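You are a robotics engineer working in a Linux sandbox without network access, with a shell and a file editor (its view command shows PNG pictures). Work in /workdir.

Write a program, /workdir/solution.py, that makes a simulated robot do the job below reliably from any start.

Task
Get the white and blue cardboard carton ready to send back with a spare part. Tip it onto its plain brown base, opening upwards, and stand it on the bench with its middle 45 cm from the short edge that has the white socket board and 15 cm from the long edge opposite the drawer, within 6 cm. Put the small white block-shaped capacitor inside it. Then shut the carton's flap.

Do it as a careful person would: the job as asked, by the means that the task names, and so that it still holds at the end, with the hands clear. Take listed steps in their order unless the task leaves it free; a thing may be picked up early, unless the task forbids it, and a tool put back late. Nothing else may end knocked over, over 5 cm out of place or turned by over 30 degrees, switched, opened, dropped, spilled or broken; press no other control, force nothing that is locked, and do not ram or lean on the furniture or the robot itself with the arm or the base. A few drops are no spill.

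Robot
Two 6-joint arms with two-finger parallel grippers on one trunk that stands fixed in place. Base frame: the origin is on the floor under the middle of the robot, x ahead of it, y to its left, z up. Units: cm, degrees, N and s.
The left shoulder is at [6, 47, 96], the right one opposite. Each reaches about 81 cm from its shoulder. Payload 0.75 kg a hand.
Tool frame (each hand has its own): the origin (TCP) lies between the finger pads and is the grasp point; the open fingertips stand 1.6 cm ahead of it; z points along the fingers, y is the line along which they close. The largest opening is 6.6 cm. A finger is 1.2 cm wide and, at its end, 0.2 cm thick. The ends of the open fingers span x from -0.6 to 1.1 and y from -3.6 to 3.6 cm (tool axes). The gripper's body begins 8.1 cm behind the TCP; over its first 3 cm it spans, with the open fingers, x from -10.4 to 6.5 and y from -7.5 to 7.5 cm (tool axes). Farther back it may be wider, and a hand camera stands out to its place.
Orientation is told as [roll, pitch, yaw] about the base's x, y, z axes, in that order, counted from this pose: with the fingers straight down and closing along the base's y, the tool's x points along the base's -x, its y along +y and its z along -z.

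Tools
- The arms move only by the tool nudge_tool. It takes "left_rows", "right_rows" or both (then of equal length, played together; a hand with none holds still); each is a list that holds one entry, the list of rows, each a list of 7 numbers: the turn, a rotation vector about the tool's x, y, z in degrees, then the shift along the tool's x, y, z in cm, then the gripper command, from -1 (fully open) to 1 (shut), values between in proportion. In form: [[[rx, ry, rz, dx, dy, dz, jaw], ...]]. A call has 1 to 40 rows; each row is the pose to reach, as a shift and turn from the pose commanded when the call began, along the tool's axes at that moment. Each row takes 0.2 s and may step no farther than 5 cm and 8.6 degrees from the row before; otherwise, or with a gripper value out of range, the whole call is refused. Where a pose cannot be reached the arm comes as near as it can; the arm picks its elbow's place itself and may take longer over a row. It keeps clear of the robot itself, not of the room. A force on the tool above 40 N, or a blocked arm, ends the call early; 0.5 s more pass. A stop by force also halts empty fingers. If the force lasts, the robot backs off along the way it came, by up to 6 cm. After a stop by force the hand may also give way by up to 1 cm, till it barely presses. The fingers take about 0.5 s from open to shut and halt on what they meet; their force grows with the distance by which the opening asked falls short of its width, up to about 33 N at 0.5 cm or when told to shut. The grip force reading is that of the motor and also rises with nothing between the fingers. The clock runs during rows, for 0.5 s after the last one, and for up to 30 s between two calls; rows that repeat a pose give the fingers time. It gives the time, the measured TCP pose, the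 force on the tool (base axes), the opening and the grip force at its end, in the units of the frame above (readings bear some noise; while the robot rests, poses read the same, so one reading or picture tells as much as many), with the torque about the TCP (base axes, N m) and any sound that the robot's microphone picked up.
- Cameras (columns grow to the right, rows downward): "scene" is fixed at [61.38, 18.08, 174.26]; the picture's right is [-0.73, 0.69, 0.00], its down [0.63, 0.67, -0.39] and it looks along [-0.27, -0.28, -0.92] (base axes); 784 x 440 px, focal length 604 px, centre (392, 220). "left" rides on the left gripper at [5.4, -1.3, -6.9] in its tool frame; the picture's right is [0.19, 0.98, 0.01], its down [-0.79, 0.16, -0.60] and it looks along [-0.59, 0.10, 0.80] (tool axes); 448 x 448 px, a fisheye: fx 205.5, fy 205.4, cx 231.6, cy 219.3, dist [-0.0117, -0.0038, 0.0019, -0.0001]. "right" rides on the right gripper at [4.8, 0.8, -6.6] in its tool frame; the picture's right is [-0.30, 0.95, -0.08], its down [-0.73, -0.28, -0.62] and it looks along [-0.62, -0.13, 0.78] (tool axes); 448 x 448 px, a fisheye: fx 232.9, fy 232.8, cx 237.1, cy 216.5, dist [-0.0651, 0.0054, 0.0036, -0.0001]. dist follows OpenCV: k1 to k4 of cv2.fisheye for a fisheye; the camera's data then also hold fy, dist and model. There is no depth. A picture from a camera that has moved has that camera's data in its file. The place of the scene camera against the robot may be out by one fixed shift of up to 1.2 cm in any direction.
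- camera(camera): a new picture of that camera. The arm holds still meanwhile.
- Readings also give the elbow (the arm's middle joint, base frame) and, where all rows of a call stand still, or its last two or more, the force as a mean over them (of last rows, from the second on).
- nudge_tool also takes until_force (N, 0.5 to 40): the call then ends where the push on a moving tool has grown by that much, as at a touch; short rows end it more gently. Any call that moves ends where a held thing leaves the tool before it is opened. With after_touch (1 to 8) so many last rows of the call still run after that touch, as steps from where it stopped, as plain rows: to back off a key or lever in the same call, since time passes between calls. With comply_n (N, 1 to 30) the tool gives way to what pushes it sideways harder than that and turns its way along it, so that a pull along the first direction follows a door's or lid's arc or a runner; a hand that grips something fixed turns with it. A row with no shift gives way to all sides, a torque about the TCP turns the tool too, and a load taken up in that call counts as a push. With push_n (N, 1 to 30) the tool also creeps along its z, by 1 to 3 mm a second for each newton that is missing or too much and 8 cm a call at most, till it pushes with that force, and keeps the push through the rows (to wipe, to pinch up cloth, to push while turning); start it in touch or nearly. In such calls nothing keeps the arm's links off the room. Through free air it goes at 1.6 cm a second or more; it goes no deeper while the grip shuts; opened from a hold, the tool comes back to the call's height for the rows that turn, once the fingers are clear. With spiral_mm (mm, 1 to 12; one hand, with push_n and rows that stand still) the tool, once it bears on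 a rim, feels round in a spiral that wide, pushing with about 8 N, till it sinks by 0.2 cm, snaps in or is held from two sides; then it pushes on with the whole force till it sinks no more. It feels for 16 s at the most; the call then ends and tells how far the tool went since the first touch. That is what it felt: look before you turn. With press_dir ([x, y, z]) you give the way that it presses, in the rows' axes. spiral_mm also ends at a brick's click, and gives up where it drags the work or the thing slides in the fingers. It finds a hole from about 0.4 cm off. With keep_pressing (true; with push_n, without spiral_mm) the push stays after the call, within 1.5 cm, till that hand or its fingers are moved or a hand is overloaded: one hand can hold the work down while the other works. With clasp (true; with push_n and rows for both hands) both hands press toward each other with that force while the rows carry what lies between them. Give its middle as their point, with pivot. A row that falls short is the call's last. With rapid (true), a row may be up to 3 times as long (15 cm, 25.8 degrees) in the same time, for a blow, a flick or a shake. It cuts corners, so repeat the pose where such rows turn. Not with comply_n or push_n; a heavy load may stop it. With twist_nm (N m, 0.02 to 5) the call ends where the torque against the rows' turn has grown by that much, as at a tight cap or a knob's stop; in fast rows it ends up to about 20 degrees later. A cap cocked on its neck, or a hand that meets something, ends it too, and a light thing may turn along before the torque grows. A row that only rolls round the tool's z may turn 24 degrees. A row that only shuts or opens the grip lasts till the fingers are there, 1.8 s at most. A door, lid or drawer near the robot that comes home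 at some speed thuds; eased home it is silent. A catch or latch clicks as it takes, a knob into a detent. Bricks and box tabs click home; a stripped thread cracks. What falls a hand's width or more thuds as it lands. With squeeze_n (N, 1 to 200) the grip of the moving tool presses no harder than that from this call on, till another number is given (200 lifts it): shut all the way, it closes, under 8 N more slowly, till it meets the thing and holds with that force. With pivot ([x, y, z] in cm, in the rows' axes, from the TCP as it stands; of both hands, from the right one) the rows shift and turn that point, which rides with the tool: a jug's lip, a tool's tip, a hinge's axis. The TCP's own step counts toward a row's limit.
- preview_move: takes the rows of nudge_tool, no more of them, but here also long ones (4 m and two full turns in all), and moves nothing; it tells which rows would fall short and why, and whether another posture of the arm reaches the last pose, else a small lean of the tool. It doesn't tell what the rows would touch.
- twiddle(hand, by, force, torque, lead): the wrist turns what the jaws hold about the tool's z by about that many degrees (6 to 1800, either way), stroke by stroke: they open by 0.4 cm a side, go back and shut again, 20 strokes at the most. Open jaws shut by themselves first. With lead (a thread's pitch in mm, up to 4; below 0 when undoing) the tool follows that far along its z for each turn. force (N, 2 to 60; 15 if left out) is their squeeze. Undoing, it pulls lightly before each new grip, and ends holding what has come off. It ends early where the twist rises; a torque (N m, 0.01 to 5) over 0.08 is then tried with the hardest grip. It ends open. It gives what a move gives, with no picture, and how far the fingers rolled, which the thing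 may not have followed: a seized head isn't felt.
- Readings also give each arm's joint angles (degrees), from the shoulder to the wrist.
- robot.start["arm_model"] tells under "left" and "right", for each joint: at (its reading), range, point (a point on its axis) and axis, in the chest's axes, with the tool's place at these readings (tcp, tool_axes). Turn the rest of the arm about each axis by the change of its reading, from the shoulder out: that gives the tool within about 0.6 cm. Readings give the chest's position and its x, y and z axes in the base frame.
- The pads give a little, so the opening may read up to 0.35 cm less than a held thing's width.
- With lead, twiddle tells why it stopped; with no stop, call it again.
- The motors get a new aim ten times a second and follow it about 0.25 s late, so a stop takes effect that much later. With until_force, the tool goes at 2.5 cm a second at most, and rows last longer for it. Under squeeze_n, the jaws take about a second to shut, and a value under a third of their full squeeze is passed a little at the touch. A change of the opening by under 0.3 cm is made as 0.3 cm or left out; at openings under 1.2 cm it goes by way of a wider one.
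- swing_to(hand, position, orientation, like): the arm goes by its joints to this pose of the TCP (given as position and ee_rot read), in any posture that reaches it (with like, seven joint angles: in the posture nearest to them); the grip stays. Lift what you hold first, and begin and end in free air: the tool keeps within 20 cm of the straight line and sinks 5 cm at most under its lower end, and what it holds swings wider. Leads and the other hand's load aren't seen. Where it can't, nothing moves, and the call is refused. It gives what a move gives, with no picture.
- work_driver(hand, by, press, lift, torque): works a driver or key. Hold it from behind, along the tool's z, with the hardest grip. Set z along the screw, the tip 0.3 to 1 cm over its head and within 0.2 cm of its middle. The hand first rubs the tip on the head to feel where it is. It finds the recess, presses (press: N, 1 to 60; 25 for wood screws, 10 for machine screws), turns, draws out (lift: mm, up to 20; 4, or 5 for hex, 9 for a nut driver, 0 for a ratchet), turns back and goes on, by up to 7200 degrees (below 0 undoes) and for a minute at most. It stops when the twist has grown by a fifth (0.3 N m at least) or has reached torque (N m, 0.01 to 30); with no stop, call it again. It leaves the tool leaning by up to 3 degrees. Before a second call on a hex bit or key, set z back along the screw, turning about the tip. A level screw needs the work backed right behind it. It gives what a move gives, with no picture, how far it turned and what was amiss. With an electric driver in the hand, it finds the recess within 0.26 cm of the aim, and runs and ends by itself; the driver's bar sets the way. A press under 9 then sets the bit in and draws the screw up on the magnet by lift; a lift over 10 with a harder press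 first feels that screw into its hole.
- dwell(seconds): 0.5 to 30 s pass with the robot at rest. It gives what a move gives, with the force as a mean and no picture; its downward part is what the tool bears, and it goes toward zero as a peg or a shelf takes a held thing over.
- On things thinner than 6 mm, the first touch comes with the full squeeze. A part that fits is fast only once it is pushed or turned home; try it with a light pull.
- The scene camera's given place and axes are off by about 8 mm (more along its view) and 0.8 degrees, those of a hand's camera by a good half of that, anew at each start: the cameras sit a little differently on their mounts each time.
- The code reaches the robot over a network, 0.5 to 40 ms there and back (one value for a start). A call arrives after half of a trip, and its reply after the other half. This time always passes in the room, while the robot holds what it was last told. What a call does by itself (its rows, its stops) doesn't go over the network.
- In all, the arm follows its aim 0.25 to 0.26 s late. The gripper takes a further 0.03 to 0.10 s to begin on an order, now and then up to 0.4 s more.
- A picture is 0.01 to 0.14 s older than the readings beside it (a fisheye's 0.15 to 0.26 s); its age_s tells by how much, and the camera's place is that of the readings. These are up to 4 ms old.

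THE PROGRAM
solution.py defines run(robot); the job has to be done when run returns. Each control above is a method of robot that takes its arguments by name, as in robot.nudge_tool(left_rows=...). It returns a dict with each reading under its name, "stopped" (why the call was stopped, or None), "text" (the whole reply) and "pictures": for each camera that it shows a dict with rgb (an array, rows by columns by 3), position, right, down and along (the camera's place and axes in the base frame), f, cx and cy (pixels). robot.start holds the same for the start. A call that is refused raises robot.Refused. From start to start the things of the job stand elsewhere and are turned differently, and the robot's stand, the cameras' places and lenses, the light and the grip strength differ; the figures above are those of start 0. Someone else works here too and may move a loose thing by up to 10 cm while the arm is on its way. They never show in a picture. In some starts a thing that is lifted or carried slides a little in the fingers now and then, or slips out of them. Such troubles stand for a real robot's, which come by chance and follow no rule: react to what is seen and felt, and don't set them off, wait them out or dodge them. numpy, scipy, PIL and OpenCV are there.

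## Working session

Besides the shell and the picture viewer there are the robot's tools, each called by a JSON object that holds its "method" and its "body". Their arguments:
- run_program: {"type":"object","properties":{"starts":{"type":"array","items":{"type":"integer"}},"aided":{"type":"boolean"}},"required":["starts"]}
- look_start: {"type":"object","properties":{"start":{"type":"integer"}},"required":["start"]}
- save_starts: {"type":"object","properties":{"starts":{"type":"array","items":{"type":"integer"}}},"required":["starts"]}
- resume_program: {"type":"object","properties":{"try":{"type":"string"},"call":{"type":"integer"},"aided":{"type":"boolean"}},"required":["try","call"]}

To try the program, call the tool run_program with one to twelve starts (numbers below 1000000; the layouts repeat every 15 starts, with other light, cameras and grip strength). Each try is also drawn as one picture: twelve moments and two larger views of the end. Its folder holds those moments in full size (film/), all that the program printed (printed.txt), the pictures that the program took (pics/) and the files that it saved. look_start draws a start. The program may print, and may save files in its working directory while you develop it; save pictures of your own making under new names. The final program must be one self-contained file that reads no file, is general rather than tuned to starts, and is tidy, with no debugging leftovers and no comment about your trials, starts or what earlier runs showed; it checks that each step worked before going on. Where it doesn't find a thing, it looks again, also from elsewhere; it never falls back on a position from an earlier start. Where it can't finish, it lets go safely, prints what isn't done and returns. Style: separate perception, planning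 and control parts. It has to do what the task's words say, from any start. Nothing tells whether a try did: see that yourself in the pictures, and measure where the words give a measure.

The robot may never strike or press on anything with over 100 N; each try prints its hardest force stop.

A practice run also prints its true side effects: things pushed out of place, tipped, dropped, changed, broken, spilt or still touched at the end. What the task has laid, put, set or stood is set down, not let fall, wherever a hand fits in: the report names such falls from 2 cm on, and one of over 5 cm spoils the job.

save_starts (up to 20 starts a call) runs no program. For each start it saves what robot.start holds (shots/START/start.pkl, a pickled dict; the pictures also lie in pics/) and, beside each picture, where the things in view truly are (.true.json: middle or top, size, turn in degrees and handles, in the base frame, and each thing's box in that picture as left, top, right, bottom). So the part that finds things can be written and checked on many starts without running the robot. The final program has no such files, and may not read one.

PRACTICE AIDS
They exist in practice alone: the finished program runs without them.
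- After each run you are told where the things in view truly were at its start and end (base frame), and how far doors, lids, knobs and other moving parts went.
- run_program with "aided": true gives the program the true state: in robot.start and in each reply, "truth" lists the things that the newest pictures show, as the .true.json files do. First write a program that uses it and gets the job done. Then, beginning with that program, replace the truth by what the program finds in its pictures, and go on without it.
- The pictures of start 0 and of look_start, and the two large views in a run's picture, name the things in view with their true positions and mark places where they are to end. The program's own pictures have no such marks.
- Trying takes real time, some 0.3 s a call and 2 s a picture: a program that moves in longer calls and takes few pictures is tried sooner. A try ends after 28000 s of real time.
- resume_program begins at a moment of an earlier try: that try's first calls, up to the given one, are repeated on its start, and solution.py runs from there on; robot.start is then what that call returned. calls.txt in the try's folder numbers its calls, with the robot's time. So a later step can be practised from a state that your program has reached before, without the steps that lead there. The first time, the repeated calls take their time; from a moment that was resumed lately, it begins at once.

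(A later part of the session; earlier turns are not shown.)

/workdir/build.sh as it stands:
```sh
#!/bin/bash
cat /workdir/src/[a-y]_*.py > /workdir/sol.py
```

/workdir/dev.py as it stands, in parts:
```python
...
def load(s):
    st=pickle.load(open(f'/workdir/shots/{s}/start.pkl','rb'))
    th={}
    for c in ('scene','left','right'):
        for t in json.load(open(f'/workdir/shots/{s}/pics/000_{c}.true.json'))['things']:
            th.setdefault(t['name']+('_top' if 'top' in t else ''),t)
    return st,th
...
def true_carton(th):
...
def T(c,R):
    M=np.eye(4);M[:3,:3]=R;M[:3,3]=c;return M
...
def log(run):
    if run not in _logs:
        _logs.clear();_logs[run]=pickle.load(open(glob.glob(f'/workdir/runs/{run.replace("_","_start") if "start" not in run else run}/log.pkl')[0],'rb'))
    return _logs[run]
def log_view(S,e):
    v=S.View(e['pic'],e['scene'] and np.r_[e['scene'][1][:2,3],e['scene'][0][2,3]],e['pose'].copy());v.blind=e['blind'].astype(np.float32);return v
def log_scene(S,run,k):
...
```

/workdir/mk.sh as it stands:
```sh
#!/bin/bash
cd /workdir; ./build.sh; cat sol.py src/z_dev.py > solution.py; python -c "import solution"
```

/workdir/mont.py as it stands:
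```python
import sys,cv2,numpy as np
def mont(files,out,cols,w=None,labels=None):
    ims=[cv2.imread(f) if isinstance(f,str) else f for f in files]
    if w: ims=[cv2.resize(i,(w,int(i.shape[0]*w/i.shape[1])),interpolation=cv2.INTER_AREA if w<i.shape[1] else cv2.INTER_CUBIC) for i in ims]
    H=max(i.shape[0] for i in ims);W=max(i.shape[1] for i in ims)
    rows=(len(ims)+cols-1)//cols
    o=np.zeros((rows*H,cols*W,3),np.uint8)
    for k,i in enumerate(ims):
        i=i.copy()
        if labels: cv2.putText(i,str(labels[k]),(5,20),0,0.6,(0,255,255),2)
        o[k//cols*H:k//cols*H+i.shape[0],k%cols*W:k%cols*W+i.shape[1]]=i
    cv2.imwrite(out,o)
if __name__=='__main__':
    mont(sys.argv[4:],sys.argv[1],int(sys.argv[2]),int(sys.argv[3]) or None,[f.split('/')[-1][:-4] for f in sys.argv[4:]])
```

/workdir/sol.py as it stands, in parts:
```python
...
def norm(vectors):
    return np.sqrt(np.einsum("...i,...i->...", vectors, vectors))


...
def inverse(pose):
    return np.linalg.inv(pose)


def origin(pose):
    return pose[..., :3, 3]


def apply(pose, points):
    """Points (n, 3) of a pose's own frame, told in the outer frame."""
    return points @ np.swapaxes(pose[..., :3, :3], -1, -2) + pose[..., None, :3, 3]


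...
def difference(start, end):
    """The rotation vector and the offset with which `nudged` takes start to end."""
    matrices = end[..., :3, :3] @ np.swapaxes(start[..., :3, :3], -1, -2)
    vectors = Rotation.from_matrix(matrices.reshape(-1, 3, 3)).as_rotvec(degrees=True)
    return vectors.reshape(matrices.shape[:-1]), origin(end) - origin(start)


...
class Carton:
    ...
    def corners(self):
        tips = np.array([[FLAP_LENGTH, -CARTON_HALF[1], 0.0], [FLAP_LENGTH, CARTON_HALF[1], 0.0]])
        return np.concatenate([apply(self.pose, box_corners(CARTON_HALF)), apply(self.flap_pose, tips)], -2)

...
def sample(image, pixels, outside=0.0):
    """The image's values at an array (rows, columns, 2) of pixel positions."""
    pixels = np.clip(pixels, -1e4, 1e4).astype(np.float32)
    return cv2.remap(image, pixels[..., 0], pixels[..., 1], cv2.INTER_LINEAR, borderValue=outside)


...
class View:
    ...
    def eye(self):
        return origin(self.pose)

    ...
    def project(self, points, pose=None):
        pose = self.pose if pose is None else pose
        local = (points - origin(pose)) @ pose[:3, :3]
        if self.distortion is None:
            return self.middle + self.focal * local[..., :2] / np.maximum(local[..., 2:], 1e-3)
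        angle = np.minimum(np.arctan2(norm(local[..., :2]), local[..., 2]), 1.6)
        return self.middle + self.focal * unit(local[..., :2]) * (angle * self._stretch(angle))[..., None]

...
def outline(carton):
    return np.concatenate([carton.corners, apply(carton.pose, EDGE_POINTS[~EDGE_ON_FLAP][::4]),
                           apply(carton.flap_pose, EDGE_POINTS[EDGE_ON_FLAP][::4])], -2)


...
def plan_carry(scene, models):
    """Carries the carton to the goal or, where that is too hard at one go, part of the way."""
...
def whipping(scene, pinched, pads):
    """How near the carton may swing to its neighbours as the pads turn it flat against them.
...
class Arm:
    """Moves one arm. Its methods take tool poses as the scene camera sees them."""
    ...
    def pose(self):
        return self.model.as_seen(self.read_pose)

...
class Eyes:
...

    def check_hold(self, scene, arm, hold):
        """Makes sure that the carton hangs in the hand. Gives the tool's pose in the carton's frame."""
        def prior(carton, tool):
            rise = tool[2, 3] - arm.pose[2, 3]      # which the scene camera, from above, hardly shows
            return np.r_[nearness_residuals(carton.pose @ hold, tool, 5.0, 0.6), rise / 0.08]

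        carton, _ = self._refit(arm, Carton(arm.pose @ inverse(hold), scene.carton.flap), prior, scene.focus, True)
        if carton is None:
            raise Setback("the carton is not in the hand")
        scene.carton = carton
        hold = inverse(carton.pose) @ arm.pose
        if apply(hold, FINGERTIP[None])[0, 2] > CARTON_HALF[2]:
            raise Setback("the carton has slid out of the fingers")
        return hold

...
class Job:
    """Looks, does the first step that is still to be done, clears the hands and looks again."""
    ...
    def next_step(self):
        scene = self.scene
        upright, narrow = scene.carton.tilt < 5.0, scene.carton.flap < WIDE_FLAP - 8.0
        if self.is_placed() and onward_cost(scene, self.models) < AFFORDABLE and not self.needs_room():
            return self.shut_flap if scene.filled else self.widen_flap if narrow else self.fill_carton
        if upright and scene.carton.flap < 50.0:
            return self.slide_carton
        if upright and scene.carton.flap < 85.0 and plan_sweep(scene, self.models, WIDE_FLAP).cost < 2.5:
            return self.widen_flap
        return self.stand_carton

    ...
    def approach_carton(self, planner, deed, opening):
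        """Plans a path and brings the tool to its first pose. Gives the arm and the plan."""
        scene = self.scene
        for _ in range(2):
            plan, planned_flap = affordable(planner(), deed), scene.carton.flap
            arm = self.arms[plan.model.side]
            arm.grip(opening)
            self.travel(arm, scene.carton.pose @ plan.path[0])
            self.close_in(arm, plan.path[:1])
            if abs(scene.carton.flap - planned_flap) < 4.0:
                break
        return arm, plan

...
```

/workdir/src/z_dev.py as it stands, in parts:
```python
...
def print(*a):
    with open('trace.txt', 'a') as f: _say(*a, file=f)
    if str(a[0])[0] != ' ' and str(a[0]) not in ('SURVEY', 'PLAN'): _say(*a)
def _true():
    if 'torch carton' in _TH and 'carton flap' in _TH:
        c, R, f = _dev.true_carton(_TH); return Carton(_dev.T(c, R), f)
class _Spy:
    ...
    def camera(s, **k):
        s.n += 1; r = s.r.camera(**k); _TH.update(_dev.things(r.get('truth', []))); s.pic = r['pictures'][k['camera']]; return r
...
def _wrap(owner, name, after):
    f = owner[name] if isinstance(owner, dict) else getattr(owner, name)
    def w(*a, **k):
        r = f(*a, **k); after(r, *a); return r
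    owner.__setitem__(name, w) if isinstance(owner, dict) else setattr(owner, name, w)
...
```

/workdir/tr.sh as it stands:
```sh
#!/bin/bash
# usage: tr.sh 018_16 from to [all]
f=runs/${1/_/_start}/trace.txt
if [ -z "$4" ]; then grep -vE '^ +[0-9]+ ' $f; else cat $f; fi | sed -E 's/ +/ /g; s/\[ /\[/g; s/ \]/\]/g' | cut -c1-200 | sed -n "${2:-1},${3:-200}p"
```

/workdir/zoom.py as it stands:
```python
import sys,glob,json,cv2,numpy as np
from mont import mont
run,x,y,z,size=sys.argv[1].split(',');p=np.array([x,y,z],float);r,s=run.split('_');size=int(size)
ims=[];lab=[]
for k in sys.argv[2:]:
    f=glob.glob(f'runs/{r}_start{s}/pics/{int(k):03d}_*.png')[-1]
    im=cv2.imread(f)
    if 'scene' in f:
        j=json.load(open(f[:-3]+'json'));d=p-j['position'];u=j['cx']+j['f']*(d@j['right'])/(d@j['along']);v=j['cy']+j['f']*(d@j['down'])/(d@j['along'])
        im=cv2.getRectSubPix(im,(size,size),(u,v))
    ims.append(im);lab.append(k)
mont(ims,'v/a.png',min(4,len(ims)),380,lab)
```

{"method": "run_program", "body": {"starts": [3012,3013,3014,3015,3016,3017,3018,3019,3020,3021,3022,3023]}}

```text
start 3012: the program ran to its end; ended at 254 s after 150 calls; force stops 0; side effects: none; picture: runs/052_start3012/film.png
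truly, at the start (base frame, cm): torch carton middle [50.7, -2.7, 80.4], turned 95.0 degrees; bench back strip top [50.4, -43.1, 75.4], turned 96.0 degrees; fan capacitor middle [40.4, -4.4, 76.3], turned -62.0 degrees; carton flap middle [51.4, -11.6, 75.5], turned to 90.2 degrees (shut 0.0, open 150.0); plastic cup middle [51.9, 13.3, 79.9], turned 45.0 degrees
truly, at the end (base frame, cm): torch carton middle [49.4, -23.0, 78.8], turned 36.0 degrees; bench back strip top [50.4, -43.1, 75.4], turned 96.0 degrees; fan capacitor middle [49.0, -23.3, 76.4], turned -143.0 degrees; torch carton top [49.4, -23.0, 75.5], turned 36.0 degrees; carton flap middle [49.8, -22.7, 82.3], turned to -0.0 degrees (shut 0.0, open 150.0)
truly, parts that move: carton flap turns from 0 (shut) to 150 (open) degrees: 90.2 at the start, -0 to 107.6 on the way, -0 at the end; iron mains switch turns from -12 (shut) to 12 (open) degrees: -12 at the start, -12 to -12 on the way, -12 at the end
Setback: stopped in row 6 (right hand): the held thing left the tool; the commanded pose is now the measured one.
The carton stands packed and shut at its place.

start 3013: the program ran to its end; ended at 214 s after 134 calls; force stops 0; side effects: spirit tin was pushed out of place; picture: runs/052_start3013/film.png
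truly, at the start (base frame, cm): torch carton middle [38.4, -40.6, 81.2], turned 83.0 degrees; bench back strip top [39.3, -78.9, 76.1], turned 96.0 degrees; fan capacitor middle [25.6, -45.9, 77.0], turned -100.0 degrees; torch carton top [38.8, -37.3, 81.1], turned 83.0 degrees; carton flap middle [37.4, -49.4, 77.1], turned to 81.3 degrees (shut 0.0, open 150.0); plastic cup middle [38.7, -24.7, 80.7], turned 61.0 degrees; insulating tape middle [49.5, -42.4, 77.1], turned 89.0 degrees; spirit pad tin middle [48.3, -52.0, 77.1], turned 59.0 degrees
truly, at the end (base frame, cm): torch carton middle [40.0, -58.6, 79.6], turned 36.0 degrees; bench back strip top [39.3, -78.9, 76.1], turned 96.0 degrees; carton flap middle [40.4, -58.3, 83.0], turned to -0.0 degrees (shut 0.0, open 150.0)
truly, parts that move: carton flap turns from 0 (shut) to 150 (open) degrees: 81.3 at the start, -0 to 111.3 on the way, -0 at the end; iron mains switch turns from -12 (shut) to 12 (open) degrees: -12 at the start, -12 to -12 on the way, -12 at the end; top left small parts cabinet drawer slides from 0 (shut) to 125 (open) mm: 0 at the start, 0 to 0 on the way, 0 at the end
The carton stands packed and shut at its place.

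start 3014: the program ran to its end; ended at 251 s after 154 calls; force stops 0; side effects: none; picture: runs/052_start3014/film.png
truly, at the start (base frame, cm): torch carton middle [53.3, -7.1, 81.8], turned 122.0 degrees; bench back strip top [76.8, -39.6, 76.7], turned 130.0 degrees; fan capacitor middle [35.8, -6.4, 77.6], turned -74.0 degrees; torch carton top [51.6, -4.3, 81.7], turned 122.0 degrees; carton flap middle [58.0, -14.7, 77.5], turned to 83.4 degrees (shut 0.0, open 150.0)
truly, at the end (base frame, cm): torch carton middle [62.0, -22.1, 80.2], turned 101.0 degrees; bench back strip top [76.8, -39.6, 76.7], turned 130.0 degrees; torch carton top [62.0, -22.1, 76.9], turned 101.0 degrees; carton flap middle [61.9, -21.6, 83.6], turned to -0.0 degrees (shut 0.0, open 150.0)
truly, parts that move: carton flap turns from 0 (shut) to 150 (open) degrees: 83.4 at the start, -0 to 110.9 on the way, -0 at the end; iron mains switch turns from -12 (shut) to 12 (open) degrees: -12 at the start, -12 to -12 on the way, -12 at the end
The carton stands packed and shut at its place.

start 3015: the program ran to its end; ended at 225 s after 140 calls; force stops 0; side effects: none; picture: runs/052_start3015/film.png
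truly, at the start (base frame, cm): torch carton middle [35.8, 71.7, 79.5], turned 141.0 degrees; bench back strip top [71.7, 38.9, 76.0], turned 141.0 degrees; fan capacitor middle [38.7, 55.8, 76.9], turned 112.0 degrees; torch carton top [35.8, 71.7, 76.2], turned 141.0 degrees; carton flap middle [37.8, 70.1, 87.8], turned to 63.7 degrees (shut 0.0, open 150.0)
truly, at the end (base frame, cm): torch carton middle [56.1, 53.2, 79.5], turned 66.0 degrees; bench back strip top [71.7, 38.9, 76.0], turned 141.0 degrees; torch carton top [56.1, 53.2, 76.2], turned 66.0 degrees; carton flap middle [56.3, 53.6, 82.9], turned to -0.0 degrees (shut 0.0, open 150.0)
truly, parts that move: carton flap turns from 0 (shut) to 150 (open) degrees: 63.7 at the start, -0 to 111.6 on the way, -0 at the end; iron mains switch turns from -12 (shut) to 12 (open) degrees: -12 at the start, -12 to -12 on the way, -12 at the end
The carton stands packed and shut at its place.

start 3016: the program ran to its end; ended at 224 s after 136 calls; force stops 0; side effects: none; picture: runs/052_start3016/film.png
truly, at the start (base frame, cm): torch carton middle [39.6, -40.8, 80.6], turned 73.0 degrees; bench back strip top [39.4, -78.4, 75.6], turned 95.0 degrees; fan capacitor middle [25.2, -38.1, 76.5], turned -47.0 degrees; torch carton top [40.6, -37.7, 80.6], turned 73.0 degrees; carton flap middle [37.0, -49.3, 76.7], turned to 79.9 degrees (shut 0.0, open 150.0); plastic cup middle [40.3, -24.1, 80.1], turned 131.0 degrees
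truly, at the end (base frame, cm): torch carton middle [37.4, -58.2, 79.0], turned 21.0 degrees; bench back strip top [39.4, -78.4, 75.6], turned 95.0 degrees; carton flap middle [37.8, -58.1, 82.5], turned to -0.0 degrees (shut 0.0, open 150.0)
truly, parts that move: carton flap turns from 0 (shut) to 150 (open) degrees: 79.9 at the start, -0 to 110.5 on the way, -0 at the end; iron mains switch turns from -12 (shut) to 12 (open) degrees: -12 at the start, -12 to -12 on the way, -12 at the end
The carton stands packed and shut at its place.

start 3017: the program ran to its end; ended at 292 s after 164 calls; force stops 0; side effects: none; picture: runs/052_start3017/film.png
truly, at the start (base frame, cm): torch carton middle [47.4, 4.4, 80.1], turned 135.0 degrees; bench back strip top [80.0, -31.6, 76.6], turned 135.0 degrees; fan capacitor middle [42.2, -7.0, 77.5], turned -131.0 degrees; torch carton top [47.4, 4.4, 76.8], turned 135.0 degrees; carton flap middle [50.8, 1.0, 89.0], turned to 88.5 degrees (shut 0.0, open 150.0); plastic cup middle [42.7, 15.2, 81.1], turned 164.0 degrees
truly, at the end (base frame, cm): torch carton middle [63.7, -16.6, 80.1], turned 120.0 degrees; bench back strip top [80.0, -31.6, 76.6], turned 135.0 degrees; fan capacitor middle [63.6, -17.5, 78.0], turned -74.0 degrees; torch carton top [63.7, -16.6, 76.8], turned 120.0 degrees; carton flap middle [63.4, -16.2, 83.5], turned to -0.0 degrees (shut 0.0, open 150.0)
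truly, parts that move: carton flap turns from 0 (shut) to 150 (open) degrees: 88.5 at the start, -0 to 120.9 on the way, -0 at the end; iron mains switch turns from -12 (shut) to 12 (open) degrees: -12 at the start, -12 to -12 on the way, -12 at the end
Setback: stopped in row 8 (right hand): the held thing left the tool; the commanded pose is now the measured one.
The carton stands packed and shut at its place.

start 3018: the program ran to its end; ended at 261 s after 144 calls; force stops 0; side effects: none; picture: runs/052_start3018/film.png
truly, at the start (base frame, cm): torch carton middle [54.7, -3.5, 80.7], turned 117.0 degrees; bench back strip top [81.4, -34.5, 75.3], turned 136.0 degrees; fan capacitor middle [50.2, -14.9, 76.2], turned 18.0 degrees; torch carton top [53.2, -0.6, 80.3], turned 117.0 degrees; carton flap middle [58.7, -11.6, 78.0], turned to 75.2 degrees (shut 0.0, open 150.0); plastic cup middle [48.2, 8.4, 79.9], turned 79.0 degrees
truly, at the end (base frame, cm): torch carton middle [65.1, -19.7, 78.8], turned 135.0 degrees; bench back strip top [81.4, -34.5, 75.3], turned 136.0 degrees; fan capacitor middle [68.3, -20.0, 76.4], turned 157.0 degrees; torch carton top [65.1, -19.7, 75.5], turned 135.0 degrees; carton flap middle [64.8, -19.4, 82.2], turned to -0.0 degrees (shut 0.0, open 150.0)
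truly, parts that move: carton flap turns from 0 (shut) to 150 (open) degrees: 75.2 at the start, -0 to 110.5 on the way, -0 at the end; iron mains switch turns from -12 (shut) to 12 (open) degrees: -12 at the start, -12 to -12 on the way, -12 at the end
The carton stands packed and shut at its place.

start 3019: the program ran to its end; ended at 243 s after 142 calls; force stops 0; side effects: none; picture: runs/052_start3019/film.png
truly, at the start (base frame, cm): torch carton middle [36.3, 9.5, 79.6], turned 91.0 degrees; bench back strip top [34.9, -39.1, 76.2], turned 91.0 degrees; fan capacitor middle [26.6, 3.4, 77.1], turned 108.0 degrees; torch carton top [36.3, 9.5, 76.4], turned 91.0 degrees; carton flap middle [36.4, 6.4, 88.2], turned to 69.9 degrees (shut 0.0, open 150.0); plastic cup middle [40.0, 19.3, 80.7], turned 89.0 degrees
truly, at the end (base frame, cm): torch carton middle [36.4, -16.8, 79.6], turned 77.0 degrees; bench back strip top [34.9, -39.1, 76.2], turned 91.0 degrees; carton flap middle [36.5, -16.4, 83.1], turned to -0.0 degrees (shut 0.0, open 150.0)
truly, parts that move: carton flap turns from 0 (shut) to 150 (open) degrees: 69.9 at the start, -0 to 121.1 on the way, -0 at the end; iron mains switch turns from -12 (shut) to 12 (open) degrees: -12 at the start, -12 to -12 on the way, -12 at the end
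The carton stands packed and shut at its place.

start 3020: the program ran to its end; ended at 240 s after 141 calls; force stops 0; side effects: none; picture: runs/052_start3020/film.png
truly, at the start (base frame, cm): torch carton middle [53.0, -3.9, 81.8], turned 133.0 degrees; bench back strip top [80.5, -36.0, 76.1], turned 134.0 degrees; fan capacitor middle [45.8, -15.4, 77.0], turned -31.0 degrees; torch carton top [50.8, -1.6, 81.0], turned 133.0 degrees; carton flap middle [59.8, -11.1, 79.2], turned to 90.0 degrees (shut 0.0, open 150.0); plastic cup middle [46.3, 9.3, 80.6], turned 143.0 degrees
truly, at the end (base frame, cm): torch carton middle [64.4, -20.8, 79.6], turned 133.0 degrees; bench back strip top [80.5, -36.0, 76.1], turned 134.0 degrees; fan capacitor middle [64.7, -20.2, 77.2], turned -44.0 degrees; torch carton top [64.4, -20.8, 76.3], turned 133.0 degrees; carton flap middle [64.1, -20.4, 83.0], turned to -0.0 degrees (shut 0.0, open 150.0)
truly, parts that move: carton flap turns from 0 (shut) to 150 (open) degrees: 90 at the start, -0 to 118.1 on the way, -0 at the end; iron mains switch turns from -12 (shut) to 12 (open) degrees: -12 at the start, -12 to -12 on the way, -12 at the end
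The carton stands packed and shut at its place.

start 3021: the program ran to its end; ended at 239 s after 142 calls; force stops 0; side effects: none; picture: runs/052_start3021/film.png
truly, at the start (base frame, cm): torch carton middle [45.9, -9.1, 82.5], turned 9.0 degrees; bench back strip top [46.3, -49.2, 76.6], turned 96.0 degrees; fan capacitor middle [36.6, -11.4, 77.4], turned 134.0 degrees; torch carton top [45.6, -5.8, 82.4], turned 9.0 degrees; carton flap middle [46.1, -18.1, 77.8], turned to 88.2 degrees (shut 0.0, open 150.0)
truly, at the end (base frame, cm): torch carton middle [45.0, -28.3, 80.0], turned 81.0 degrees; bench back strip top [46.3, -49.2, 76.6], turned 96.0 degrees; fan capacitor middle [44.9, -29.2, 77.6], turned -98.0 degrees; torch carton top [45.0, -28.3, 76.7], turned 81.0 degrees; carton flap middle [45.1, -27.8, 83.4], turned to -0.0 degrees (shut 0.0, open 150.0)
truly, parts that move: carton flap turns from 0 (shut) to 150 (open) degrees: 88.2 at the start, -0 to 112 on the way, -0 at the end; iron mains switch turns from -12 (shut) to 12 (open) degrees: -12 at the start, -12 to -12 on the way, -12 at the end
The carton stands packed and shut at its place.

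start 3022: the program ran to its end; ended at 225 s after 134 calls; force stops 0; side effects: none; picture: runs/052_start3022/film.png
truly, at the start (base frame, cm): torch carton middle [38.8, -32.2, 79.4], turned 94.0 degrees; bench back strip top [39.6, -80.8, 76.0], turned 94.0 degrees; fan capacitor middle [41.3, -43.2, 76.9], turned -160.0 degrees; torch carton top [38.8, -32.2, 76.1], turned 94.0 degrees; carton flap middle [39.1, -36.3, 88.3], turned to 81.7 degrees (shut 0.0, open 150.0); plastic cup middle [36.3, -20.0, 80.5], turned 39.0 degrees; top left small parts cabinet drawer middle [23.2, 89.9, 113.4], slid to 0.0 (shut 0.0, open 12.5); top second small parts cabinet drawer middle [32.8, 90.5, 113.4], slid to 0.0 (shut 0.0, open 12.5)
truly, at the end (base frame, cm): torch carton middle [38.7, -59.0, 79.4], turned 94.0 degrees; bench back strip top [39.6, -80.8, 76.0], turned 94.0 degrees; carton flap middle [38.7, -58.5, 82.8], turned to -0.0 degrees (shut 0.0, open 150.0); top left small parts cabinet drawer middle [23.2, 89.9, 113.4], slid to 0.0 (shut 0.0, open 12.5)
truly, parts that move: carton flap turns from 0 (shut) to 150 (open) degrees: 81.7 at the start, -0 to 108.2 on the way, -0 at the end; top left small parts cabinet drawer slides from 0 (shut) to 125 (open) mm: 0 at the start, 0 to 0 on the way, 0 at the end; top second small parts cabinet drawer slides from 0 (shut) to 125 (open) mm: 0 at the start, 0 to 0 on the way, 0 at the end; iron mains switch turns from -12 (shut) to 12 (open) degrees: -12 at the start, -12 to -12 on the way, -12 at the end
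The carton stands packed and shut at its place.

start 3023: the program ran to its end; ended at 252 s after 148 calls; force stops 0; side effects: none; picture: runs/052_start3023/film.png
truly, at the start (base frame, cm): torch carton middle [34.0, -31.5, 79.1], turned 90.0 degrees; bench back strip top [31.8, -80.0, 75.7], turned 90.0 degrees; fan capacitor middle [27.6, -39.4, 76.6], turned -22.0 degrees; torch carton top [34.0, -31.5, 75.8], turned 90.0 degrees; carton flap middle [34.0, -34.1, 87.5], turned to 63.9 degrees (shut 0.0, open 150.0); plastic cup middle [34.4, -20.5, 80.2], turned 65.0 degrees; top left small parts cabinet drawer middle [25.9, 91.3, 113.1], slid to 0.0 (shut 0.0, open 12.5); top second small parts cabinet drawer middle [35.6, 91.3, 113.1], slid to 0.0 (shut 0.0, open 12.5)
truly, at the end (base frame, cm): torch carton middle [32.4, -59.2, 79.1], turned 91.0 degrees; bench back strip top [31.8, -80.0, 75.7], turned 90.0 degrees; carton flap middle [32.3, -58.8, 82.6], turned to -0.0 degrees (shut 0.0, open 150.0); top left small parts cabinet drawer middle [25.9, 91.3, 113.1], slid to 0.0 (shut 0.0, open 12.5)
truly, parts that move: carton flap turns from 0 (shut) to 150 (open) degrees: 63.9 at the start, -0 to 115.2 on the way, -0 at the end; top left small parts cabinet drawer slides from 0 (shut) to 125 (open) mm: 0 at the start, 0 to 0 on the way, 0 at the end; top second small parts cabinet drawer slides from 0 (shut) to 125 (open) mm: 0 at the start, 0 to 0 on the way, 0 at the end; iron mains switch turns from -12 (shut) to 12 (open) degrees: -12 at the start, -12 to -12 on the way, -12 at the end
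Setback: the capacitor is not where it was seen.
The carton stands packed and shut at its place.
```

```bash
cd /workdir && ls runs/052_start3013/pics/*.png | xargs -n1 basename | head -30 | tr '\n' ' '; sed -n '20,42p' runs/052_start3013/calls.txt | cut -c1-60 | tr '\n' '|'; python zoom.py 052_3013,42,-48,78,150 $(ls runs/052_start3013/pics/*scene.png | xargs -n1 basename | cut -c1-3 | sed -n '4p;7,13p' | sed 's/^0*//')
```

```text
000_left.png 000_right.png 000_scene.png 004_scene.png 008_scene.png 009_right.png 013_scene.png 018_scene.png 019_right.png 022_scene.png 023_right.png 025_scene.png 026_right.png 028_scene.png 029_right.png 035_scene.png 036_right.png 039_scene.png 040_right.png 042_scene.png 043_right.png 055_scene.png 061_scene.png 062_right.png 066_scene.png 067_right.png 069_scene.png 070_right.png 078_scene.png 082_right.png 20 38.4 s camera|21 38.5 s camera|22 41.1 s nudge_tool|23 41.1 s camera|24 41.3 s camera|25 42.9 s nudge_tool|26 44.0 s nudge_tool|27 49.9 s nudge_tool|28 52.4 s nudge_tool|29 52.4 s camera|30 52.6 s camera|31 59.7 s nudge_tool|32 59.7 s camera|33 59.9 s camera|34 61.5 s nudge_tool|35 61.5 s camera|36 61.6 s camera|37 63.0 s nudge_tool|38 64.1 s nudge_tool|39 65.2 s nudge_tool|40 66.3 s nudge_tool|41 67.4 s nudge_tool|42 68.7 s nudge_tool|xargs: basename: terminated by signal 13
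```

View /workdir/v/a.png

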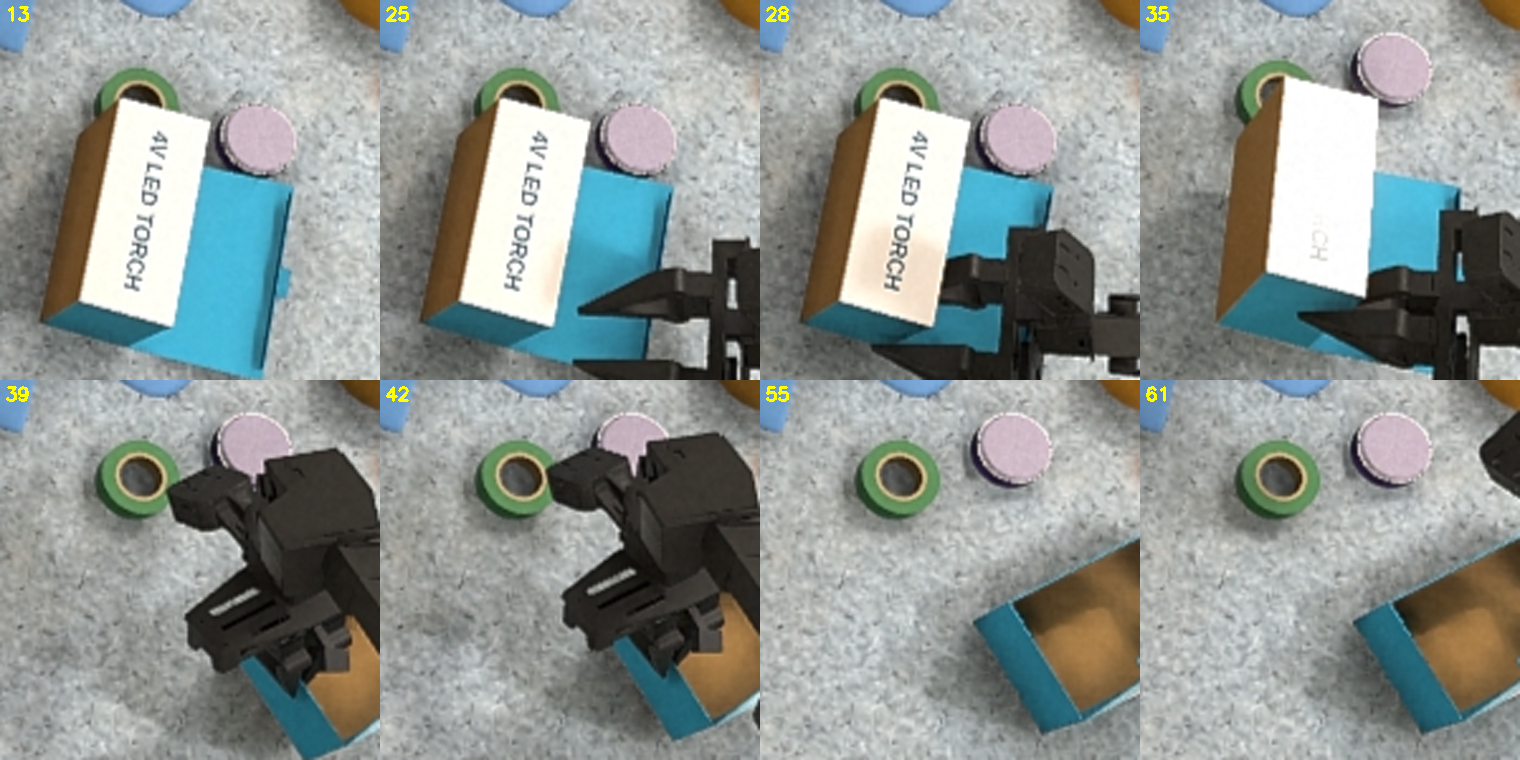

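```bash
cd /workdir && cat z_extra.base > src/z_extra.txt && cat >> src/z_extra.txt <<'E'
Job.MOST_STEPS = 2
_grip = Arm.grip
def _grip2(s, *a):
    _grip(s, *a)
    if 'pinch_card' in [f.name for f in _tb.extract_stack()]:
        s.robot.camera(camera='scene'); t = _true()
        print('  pinch', a, s.opening, t.centre, *difference(np.eye(4), inverse(_T0[0].pose) @ t.pose), t.flap, _TH.get('spirit pad tin', {}).get('centre'))
Arm.grip = _grip2
_T0 = [None]; _pinch = Arm.pinch_card
def pinch_card(s): _T0[0] = _true(); _pinch(s)
Arm.pinch_card = pinch_card
_wrap(globals(), 'plan_carry', lambda p, sc, ms: print('  carry', origin(p.path[-1]), *difference(np.eye(4), p.path[-1] @ inverse(p.hold)), whipping(sc, (sc.carton.pose @ p.path[-1] @ inverse(p.hold))[None], origin(sc.carton.pose @ p.path[-1:]))))
E
./mk.sh
```

```text
(no output)
```

{"method": "run_program", "body": {"starts": [3013], "aided": true}}

```text
start 3013: the program ran to its end; ended at 73 s after 49 calls; force stops 0; side effects: none; picture: runs/053_start3013/film.png
truly, at the start (base frame, cm): torch carton middle [38.4, -40.6, 81.2], turned 83.0 degrees; bench back strip top [39.3, -78.9, 76.1], turned 96.0 degrees; fan capacitor middle [25.6, -45.9, 77.0], turned -100.0 degrees; torch carton top [38.8, -37.3, 81.1], turned 83.0 degrees; carton flap middle [37.4, -49.4, 77.1], turned to 81.3 degrees (shut 0.0, open 150.0); plastic cup middle [38.7, -24.7, 80.7], turned 61.0 degrees; insulating tape middle [49.5, -42.4, 77.1], turned 89.0 degrees; spirit pad tin middle [48.3, -52.0, 77.1], turned 59.0 degrees
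truly, at the end (base frame, cm): torch carton middle [40.3, -58.7, 79.6], turned 35.0 degrees; bench back strip top [39.3, -78.9, 76.1], turned 96.0 degrees; fan capacitor middle [25.6, -45.9, 77.0], turned -100.0 degrees; torch carton top [40.3, -58.7, 76.3], turned 35.0 degrees; carton flap middle [36.9, -61.1, 88.5], turned to 81.6 degrees (shut 0.0, open 150.0)
truly, parts that move: carton flap turns from 0 (shut) to 150 (open) degrees: 81.3 at the start, 81.3 to 82.1 on the way, 81.6 at the end; iron mains switch turns from -12 (shut) to 12 (open) degrees: -12 at the start, -12 to -12 on the way, -12 at the end; top left small parts cabinet drawer slides from 0 (shut) to 125 (open) mm: 0 at the start, 0 to 0 on the way, 0 at the end
Not done: the capacitor is not in the carton; the flap is not shut.
real 78
```

```bash
cd /workdir && ./tr.sh 053_3013 1 22 | cut -c1-200; cat > t54.py <<'E'
from dev import *
import sol as S
from sol import *
from mont import mont
ims=[];lab=[]
for a in sys.argv[1:]:
    run,k=a.split(':');sc,ms=log_scene(S,run,int(k));cl=sc.clutter;v=log_view(S,log(run)[int(k)])
    im=np.clip(sample(v.colour,v.project(cl.grid))[...,::-1]*180,0,255).astype(np.uint8);K=4
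    im=cv2.resize(im,None,fx=K,fy=K,interpolation=cv2.INTER_CUBIC)
    for m,col in ((cl.distances['small']<0,(0,0,255)),(cl.unseen,(0,255,255))):
        cv2.drawContours(im,cv2.findContours(cv2.resize(m.astype(np.uint8),None,fx=K,fy=K,interpolation=0),1,1)[0],-1,col,1)
    p=plan_carry(sc,ms);pin=sc.carton.pose@p.path[-1]@inverse(p.hold)
    for P,col in ((sc.carton.pose,(255,0,0)),(pin,(0,160,0))):
        for q in (apply(inverse(sc.bench),outline(Carton(P,sc.carton.flap)))[:,:2]-cl.LOW)/cl.CELL*K+K/2: cv2.circle(im,tuple(q.astype(int).tolist()),2,col,-1)
    ims.append(im[230:650,250:850][::-1]);lab.append(a)
mont(ims,'v/a.png',min(3,len(ims)),None,lab)
E
python t54.py 053_3013:$(grep -m1 SURVEY runs/053_start3013/trace.txt | cut -d' ' -f2)
```

```text
PLAN take a look right 0.1 z [-0.1 -0.4 -0.9]
 refit 2 [100. 86. 100. 100.] [36.9 -41.6 82.] tilt 89.7 flap 78.6 | true low 76.2 tilt 89.8 flap 81.3 err [-0.1 0.2 0.3][-1.5 -1. 0.8] mis [0.1 3.2 -1.1] [-1.5 -1. 0.6]
 bench 2 (array([18.5, -14.6, 77.]), np.float64(0.3))
 cap 2 1.41 True [24. -48. 77.9] [0. 0. 1.] err [-0.1 -1.1 0.] yaw 4 tilt 0
 cap 3 1.53 True [24. -48. 77.9] [0. 0. 1.] err [-0.1 -1.1 0.] yaw 4 tilt 0
SURVEY 3 [36.9 -41.6 82.] tilt 89.7 flap 78.1 | true low 76.2 tilt 89.8 flap 81.3 err [-0.1 0.2 0.2][-1.5 -1. 0.8] bench 77.0 miss 16.2 cup [13. 17.4] filled False
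 carry [0.7 7.8 2.1] [0. 0. -12.] [-1.6 0.2 0.] [0.1]
PLAN carry the carton right 3.1 z [-0.5 0.1 -0.9]
 refit 5 [100. 100. 93. 92.] [37. -41.6 82.] tilt 89.6 flap 79.1 | true low 76.2 tilt 89.8 flap 81.3 err [-0.2 0.2 0.3][-1.4 -1. 0.8] mis [1.9 -0.5 -2.2] [-0.5 -1. 1.7]
 refit 7 [100. 90. 94. 73.] [37. -41.6 82.] tilt 89.7 flap 79.2 | true low 76.2 tilt 89.8 flap 81.3 err [-0.2 0.1 0.3][-1.4 -1. 0.8] mis [2.3 -0.4 -2.6] [-0.5 -1.1 1.5]
 refit 9 [100. 74. 97. 57.] [37. -41.6 82.1] tilt 89.6 flap 80.8 | true low 76.2 tilt 89.8 flap 81.3 err [-0.2 -0.1 0.3][-1.4 -1. 0.9] mis [2.3 -0.3 -3.] [-0.5 -1.1 1.4]
 refit 11 [100. 55. 98. 47.] [37. -41.6 82.] tilt 89.8 flap 79.0 | true low 76.2 tilt 89.8 flap 81.3 err [-0. -0.1 0.2][-1.4 -1. 0.8] mis [3.1 -0.2 -3.2] [-0.3 -1.3 1.3]
 pinch (0.7,) 0.62 [38.9 -40.6 81.2] [-0.6 0.1 -0.] [0. -0.5 -0.1] 81.4 [48.6, -52.1, 77.1]
 pinch (0.3,) 0.25 [38.7 -39.7 81.2] [5.8 0.6 0.] [0. -0.2 -0.9] 81.8 [52.7, -51.6, 77.1]
 pinch (0.0,) 0.25 [38.7 -39.7 81.2] [5.8 0.6 0.] [0. -0.2 -0.9] 81.8 [52.7, -51.6, 77.1]
 refit 13 [98. 56. 100. 61. 97. 37.] [36.9 -42.2 86.8] tilt 89.9 flap 81.0 | true low 79.5 tilt 90.0 flap 82.0 err [-0.1 -0.1 0.][-1.4 -1. 0.7] mis [3.3 -0.1 -2.9] [-0.4 -1.2 1.3]
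 refit 15 [76. 36. 100. 31. 100. 36.] [36.5 -59.9 83.7] tilt 2.6 flap 80.6 | true low 78.9 tilt 3.4 flap 82.1 err [0.3 -0.9 0.5][-1.4 -1.1 1.] mis [1.3 0.4 -2.8] [-2.1 -1. 1.3]
 refit 17 [100. 26. 100. 26. 100. 36.] [38. -59.8 82.3] tilt 1.6 flap 81.2 | true low 77.6 tilt 2.2 flap 82.1 err [0.1 -0.6 0.3][-1.5 -1. 1.1] mis [0.6 0.8 -2.7] [-2.2 -1. 1.3]
 cap 18 1.51 True [24. -48. 77.9] [0. 0. 1.] err [-0.1 -0.9 0.] yaw 4 tilt 0
SURVEY 18 [38.8 -59.9 80.5] tilt 0.2 flap 81.4 | true low 76.1 tilt 0.1 flap 81.6 err [-0.2 -0. 0.3][-1.5 -1.2 0.9] bench 77.0 miss 2.2 cup [13. 17.4] filled False
Not done: the capacitor is not in the carton; the flap is not shut.
real 78
```

View /workdir/v/a.png

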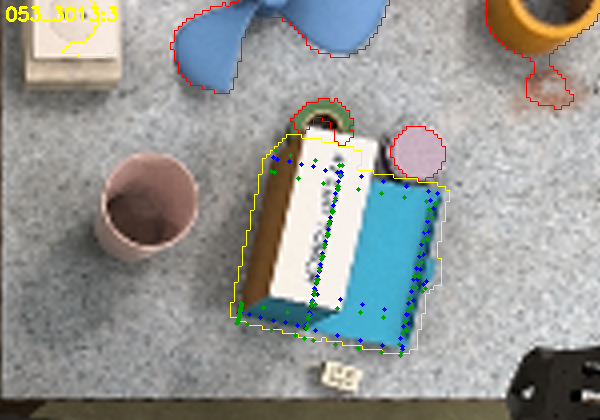

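```bash
cd /workdir && cat > t55.py <<'E'
from dev import *
import sol as S
from sol import *
np.set_printoptions(precision=0,suppress=True,linewidth=200)
def tc(th):
    c,R,f=true_carton(th);return Carton(T(c,R),f)
rows=[]
for f in sorted(glob.glob('runs/0[345]*/log.pkl')):
    L=pickle.load(open(f,'rb'))
    for k in range(2,len(L)-1):
        if 'check_hold' in L[k]['who'] and 'stand_carton' in L[k]['who'] and 'close_in' in L[k-1]['who'] and L[k-1].get('fit') and L[k+1].get('fit'):
            a,b=L[k-1],L[k+1];t0,t1=tc(a['th']),tc(b['th'])
            g=inverse(a['fit'][0])@a['fit'][2];h=inverse(b['fit'][0])@b['fit'][2]
            ax=np.abs(g[:3,1]).argmax();n=np.eye(3)[ax]*np.sign(g[ax,1])
            slant=np.degrees(np.cross(n,g[:3,1]));left=np.degrees(np.cross(n,h[:3,1]))
            o=outline(t0);o=o[o[:,2]<t0.corners[:,2].min()+2.2];gaps=[]
            for name,r in (('spirit pad tin',2.8),('insulating tape',3.0)):
                if name in a['th']: gaps+=[round(float(norm(o[:,:2]-a['th'][name]['centre'][:2]).min()-r),1),round(float(norm(np.subtract(a['th'][name]['centre'],b['th'][name]['centre']))),1)]
                else: gaps+=[99,0]
            rows.append((f.split('/')[1].replace('start',''),t0.tilt>45,ax,slant,difference(np.eye(4),inverse(t0.pose)@t1.pose)[0],left,gaps))
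pickle.dump(rows,open('pinch.pkl','wb'))
for r in rows:
    if min(r[6][0],r[6][2])<1.5: print(r[0],int(r[1]),'FE'[r[2]],'slant',r[3],'turned',r[4],r[6])
print(len(rows),sum(r[1] for r in rows))
e=np.array([r[3]-12*np.round(r[3]/12) for r in rows]);print('slant error',np.percentile(norm(e),[50,90,100]),'left',np.percentile([norm(r[5]) for r in rows],[50,90,100]))
e=np.array([r[4]-12*np.round(r[3]/12) for r in rows]);print('turn error',np.percentile(np.abs(e),[50,90,100],axis=0))
E
python t55.py
```

```text
032_246 1 F slant [  0.   0. -12.] turned [ -0.  -1. -13.] [4.3, 0.0, 0.3, 0.0]
032_249 1 E slant [-11.   0.  13.] turned [-12.   4.  11.] [-0.7, 0.0, -0.4, 0.0]
032_252 1 F slant [  0.   0. -12.] turned [  1.   0. -12.] [0.7, 0.0, 2.5, 0.0]
032_253 1 F slant [  0.  12. -12.] turned [ -3.  13. -11.] [1.3, 0.0, 0.8, 0.0]
032_254 1 F slant [-0.  0.  0.] turned [-0.  0.  1.] [12.6, 0.0, 0.2, 0.1]
033_246 1 F slant [  0.   0. -12.] turned [  0.  -1. -12.] [4.3, 0.0, 0.3, 0.0]
033_252 1 F slant [  0.   0. -12.] turned [  1.   0. -12.] [0.7, 0.0, 2.5, 0.0]
033_252 1 E slant [-12.   0.  -1.] turned [-13.  -2.  -1.] [-0.1, 0.0, 6.9, 0.0]
033_260 1 E slant [-12.   0.   0.] turned [-11.  -0.  -0.] [12.9, 0.0, -0.9, 0.3]
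033_264 1 F slant [ 0. -0. -0.] turned [1. 0. 0.] [1.3, 0.0, 2.4, 0.0]
033_264 1 F slant [ 0. 12. -0.] turned [ 0. 12.  0.] [0.7, 0.0, 3.0, 0.0]
033_267 1 E slant [-0.  0. -0.] turned [ 1. -0. -1.] [0.8, 0.0, 2.5, 0.0]
034_275 1 E slant [-13.   0.  -0.] turned [-10.  -1.  -0.] [15.1, 0.0, 1.2, 0.0]
034_276 1 F slant [  0.  -0. -13.] turned [  1.  -1. -10.] [4.4, 0.0, 0.2, 0.0]
034_279 1 F slant [ 0. 12. -0.] turned [ 0. 12. -0.] [0.7, 0.0, 2.0, 0.0]
035_283 1 F slant [  0.  12. -12.] turned [  0.  12. -10.] [0.7, 0.0, 1.5, 0.0]
035_305 1 E slant [-12.   0.  12.] turned [-11.  -3.  11.] [15.0, 0.0, 1.2, 0.0]
035_306 1 F slant [ 0. -0.  0.] turned [ 0.  1. -0.] [4.2, 0.0, 0.2, 0.0]
038_1006 1 F slant [  0.  11. -12.] turned [  0.  12. -12.] [3.8, 0.0, 1.4, 0.0]
038_313 1 F slant [  0.  13. -12.] turned [ -0.  11. -12.] [1.3, 0.0, 0.8, 0.0]
038_314 1 F slant [  0.  -0. -12.] turned [ -0.   0. -12.] [13.8, 0.0, 0.5, 0.0]
039_318 0 F slant [-0.  1. 11.] turned [ 1.  0. 11.] [1.3, 0.0, 9.2, 0.0]
039_320 1 E slant [-12.   0.  11.] turned [-12.   0.  12.] [13.5, 0.0, -0.2, 0.0]
039_321 1 F slant [  0.  -0. -12.] turned [ -2.  -0. -11.] [5.0, 0.0, 0.2, 0.0]
039_324 1 F slant [ 0. 11. -0.] turned [-0. 11. -0.] [0.7, 0.0, 2.0, 0.0]
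042_2022 1 F slant [-0. 12. 12.] turned [ 1. 12. 11.] [5.8, 0.0, 1.4, 0.0]
049_222 1 E slant [ 1.  0. -0.] turned [ 1. -0. -1.] [0.8, 0.0, 2.5, 0.0]
049_231 1 E slant [-11.   0.  12.] turned [-12.  -4.  13.] [10.0, 0.0, -0.1, 0.0]
049_253 1 E slant [ -0.   0. -13.] turned [  0.   0. -12.] [1.3, 0.0, 0.8, 0.4]
049_276 1 E slant [-13.   0.  -1.] turned [-11.  -2.   1.] [4.4, 0.0, 0.2, 0.0]
049_279 1 F slant [  0.  -0. -12.] turned [  0.  -1. -12.] [0.7, 0.0, 2.0, 0.0]
049_283 1 F slant [ 0. 12. -1.] turned [ 1. 12.  1.] [0.7, 0.0, 1.5, 0.0]
049_313 1 E slant [ -0.   0. -12.] turned [ -0.  -0. -12.] [1.3, 0.0, 0.8, 0.0]
049_321 1 E slant [ 0. -0.  0.] turned [-0. -0.  2.] [5.0, 0.0, 0.2, 0.2]
049_324 1 F slant [  0.  11. -12.] turned [ -0.  11. -12.] [0.7, 0.0, 2.0, 0.0]
053_3013 1 E slant [  0.   0. -12.] turned [  2.   0. -12.] [0.4, 4.4, 0.5, 0.5]
114 69
slant error [0. 1. 1.] left [1. 1. 5.]
turn error [[1. 1. 0.]
 [1. 2. 1.]
 [6. 5. 2.]]
```

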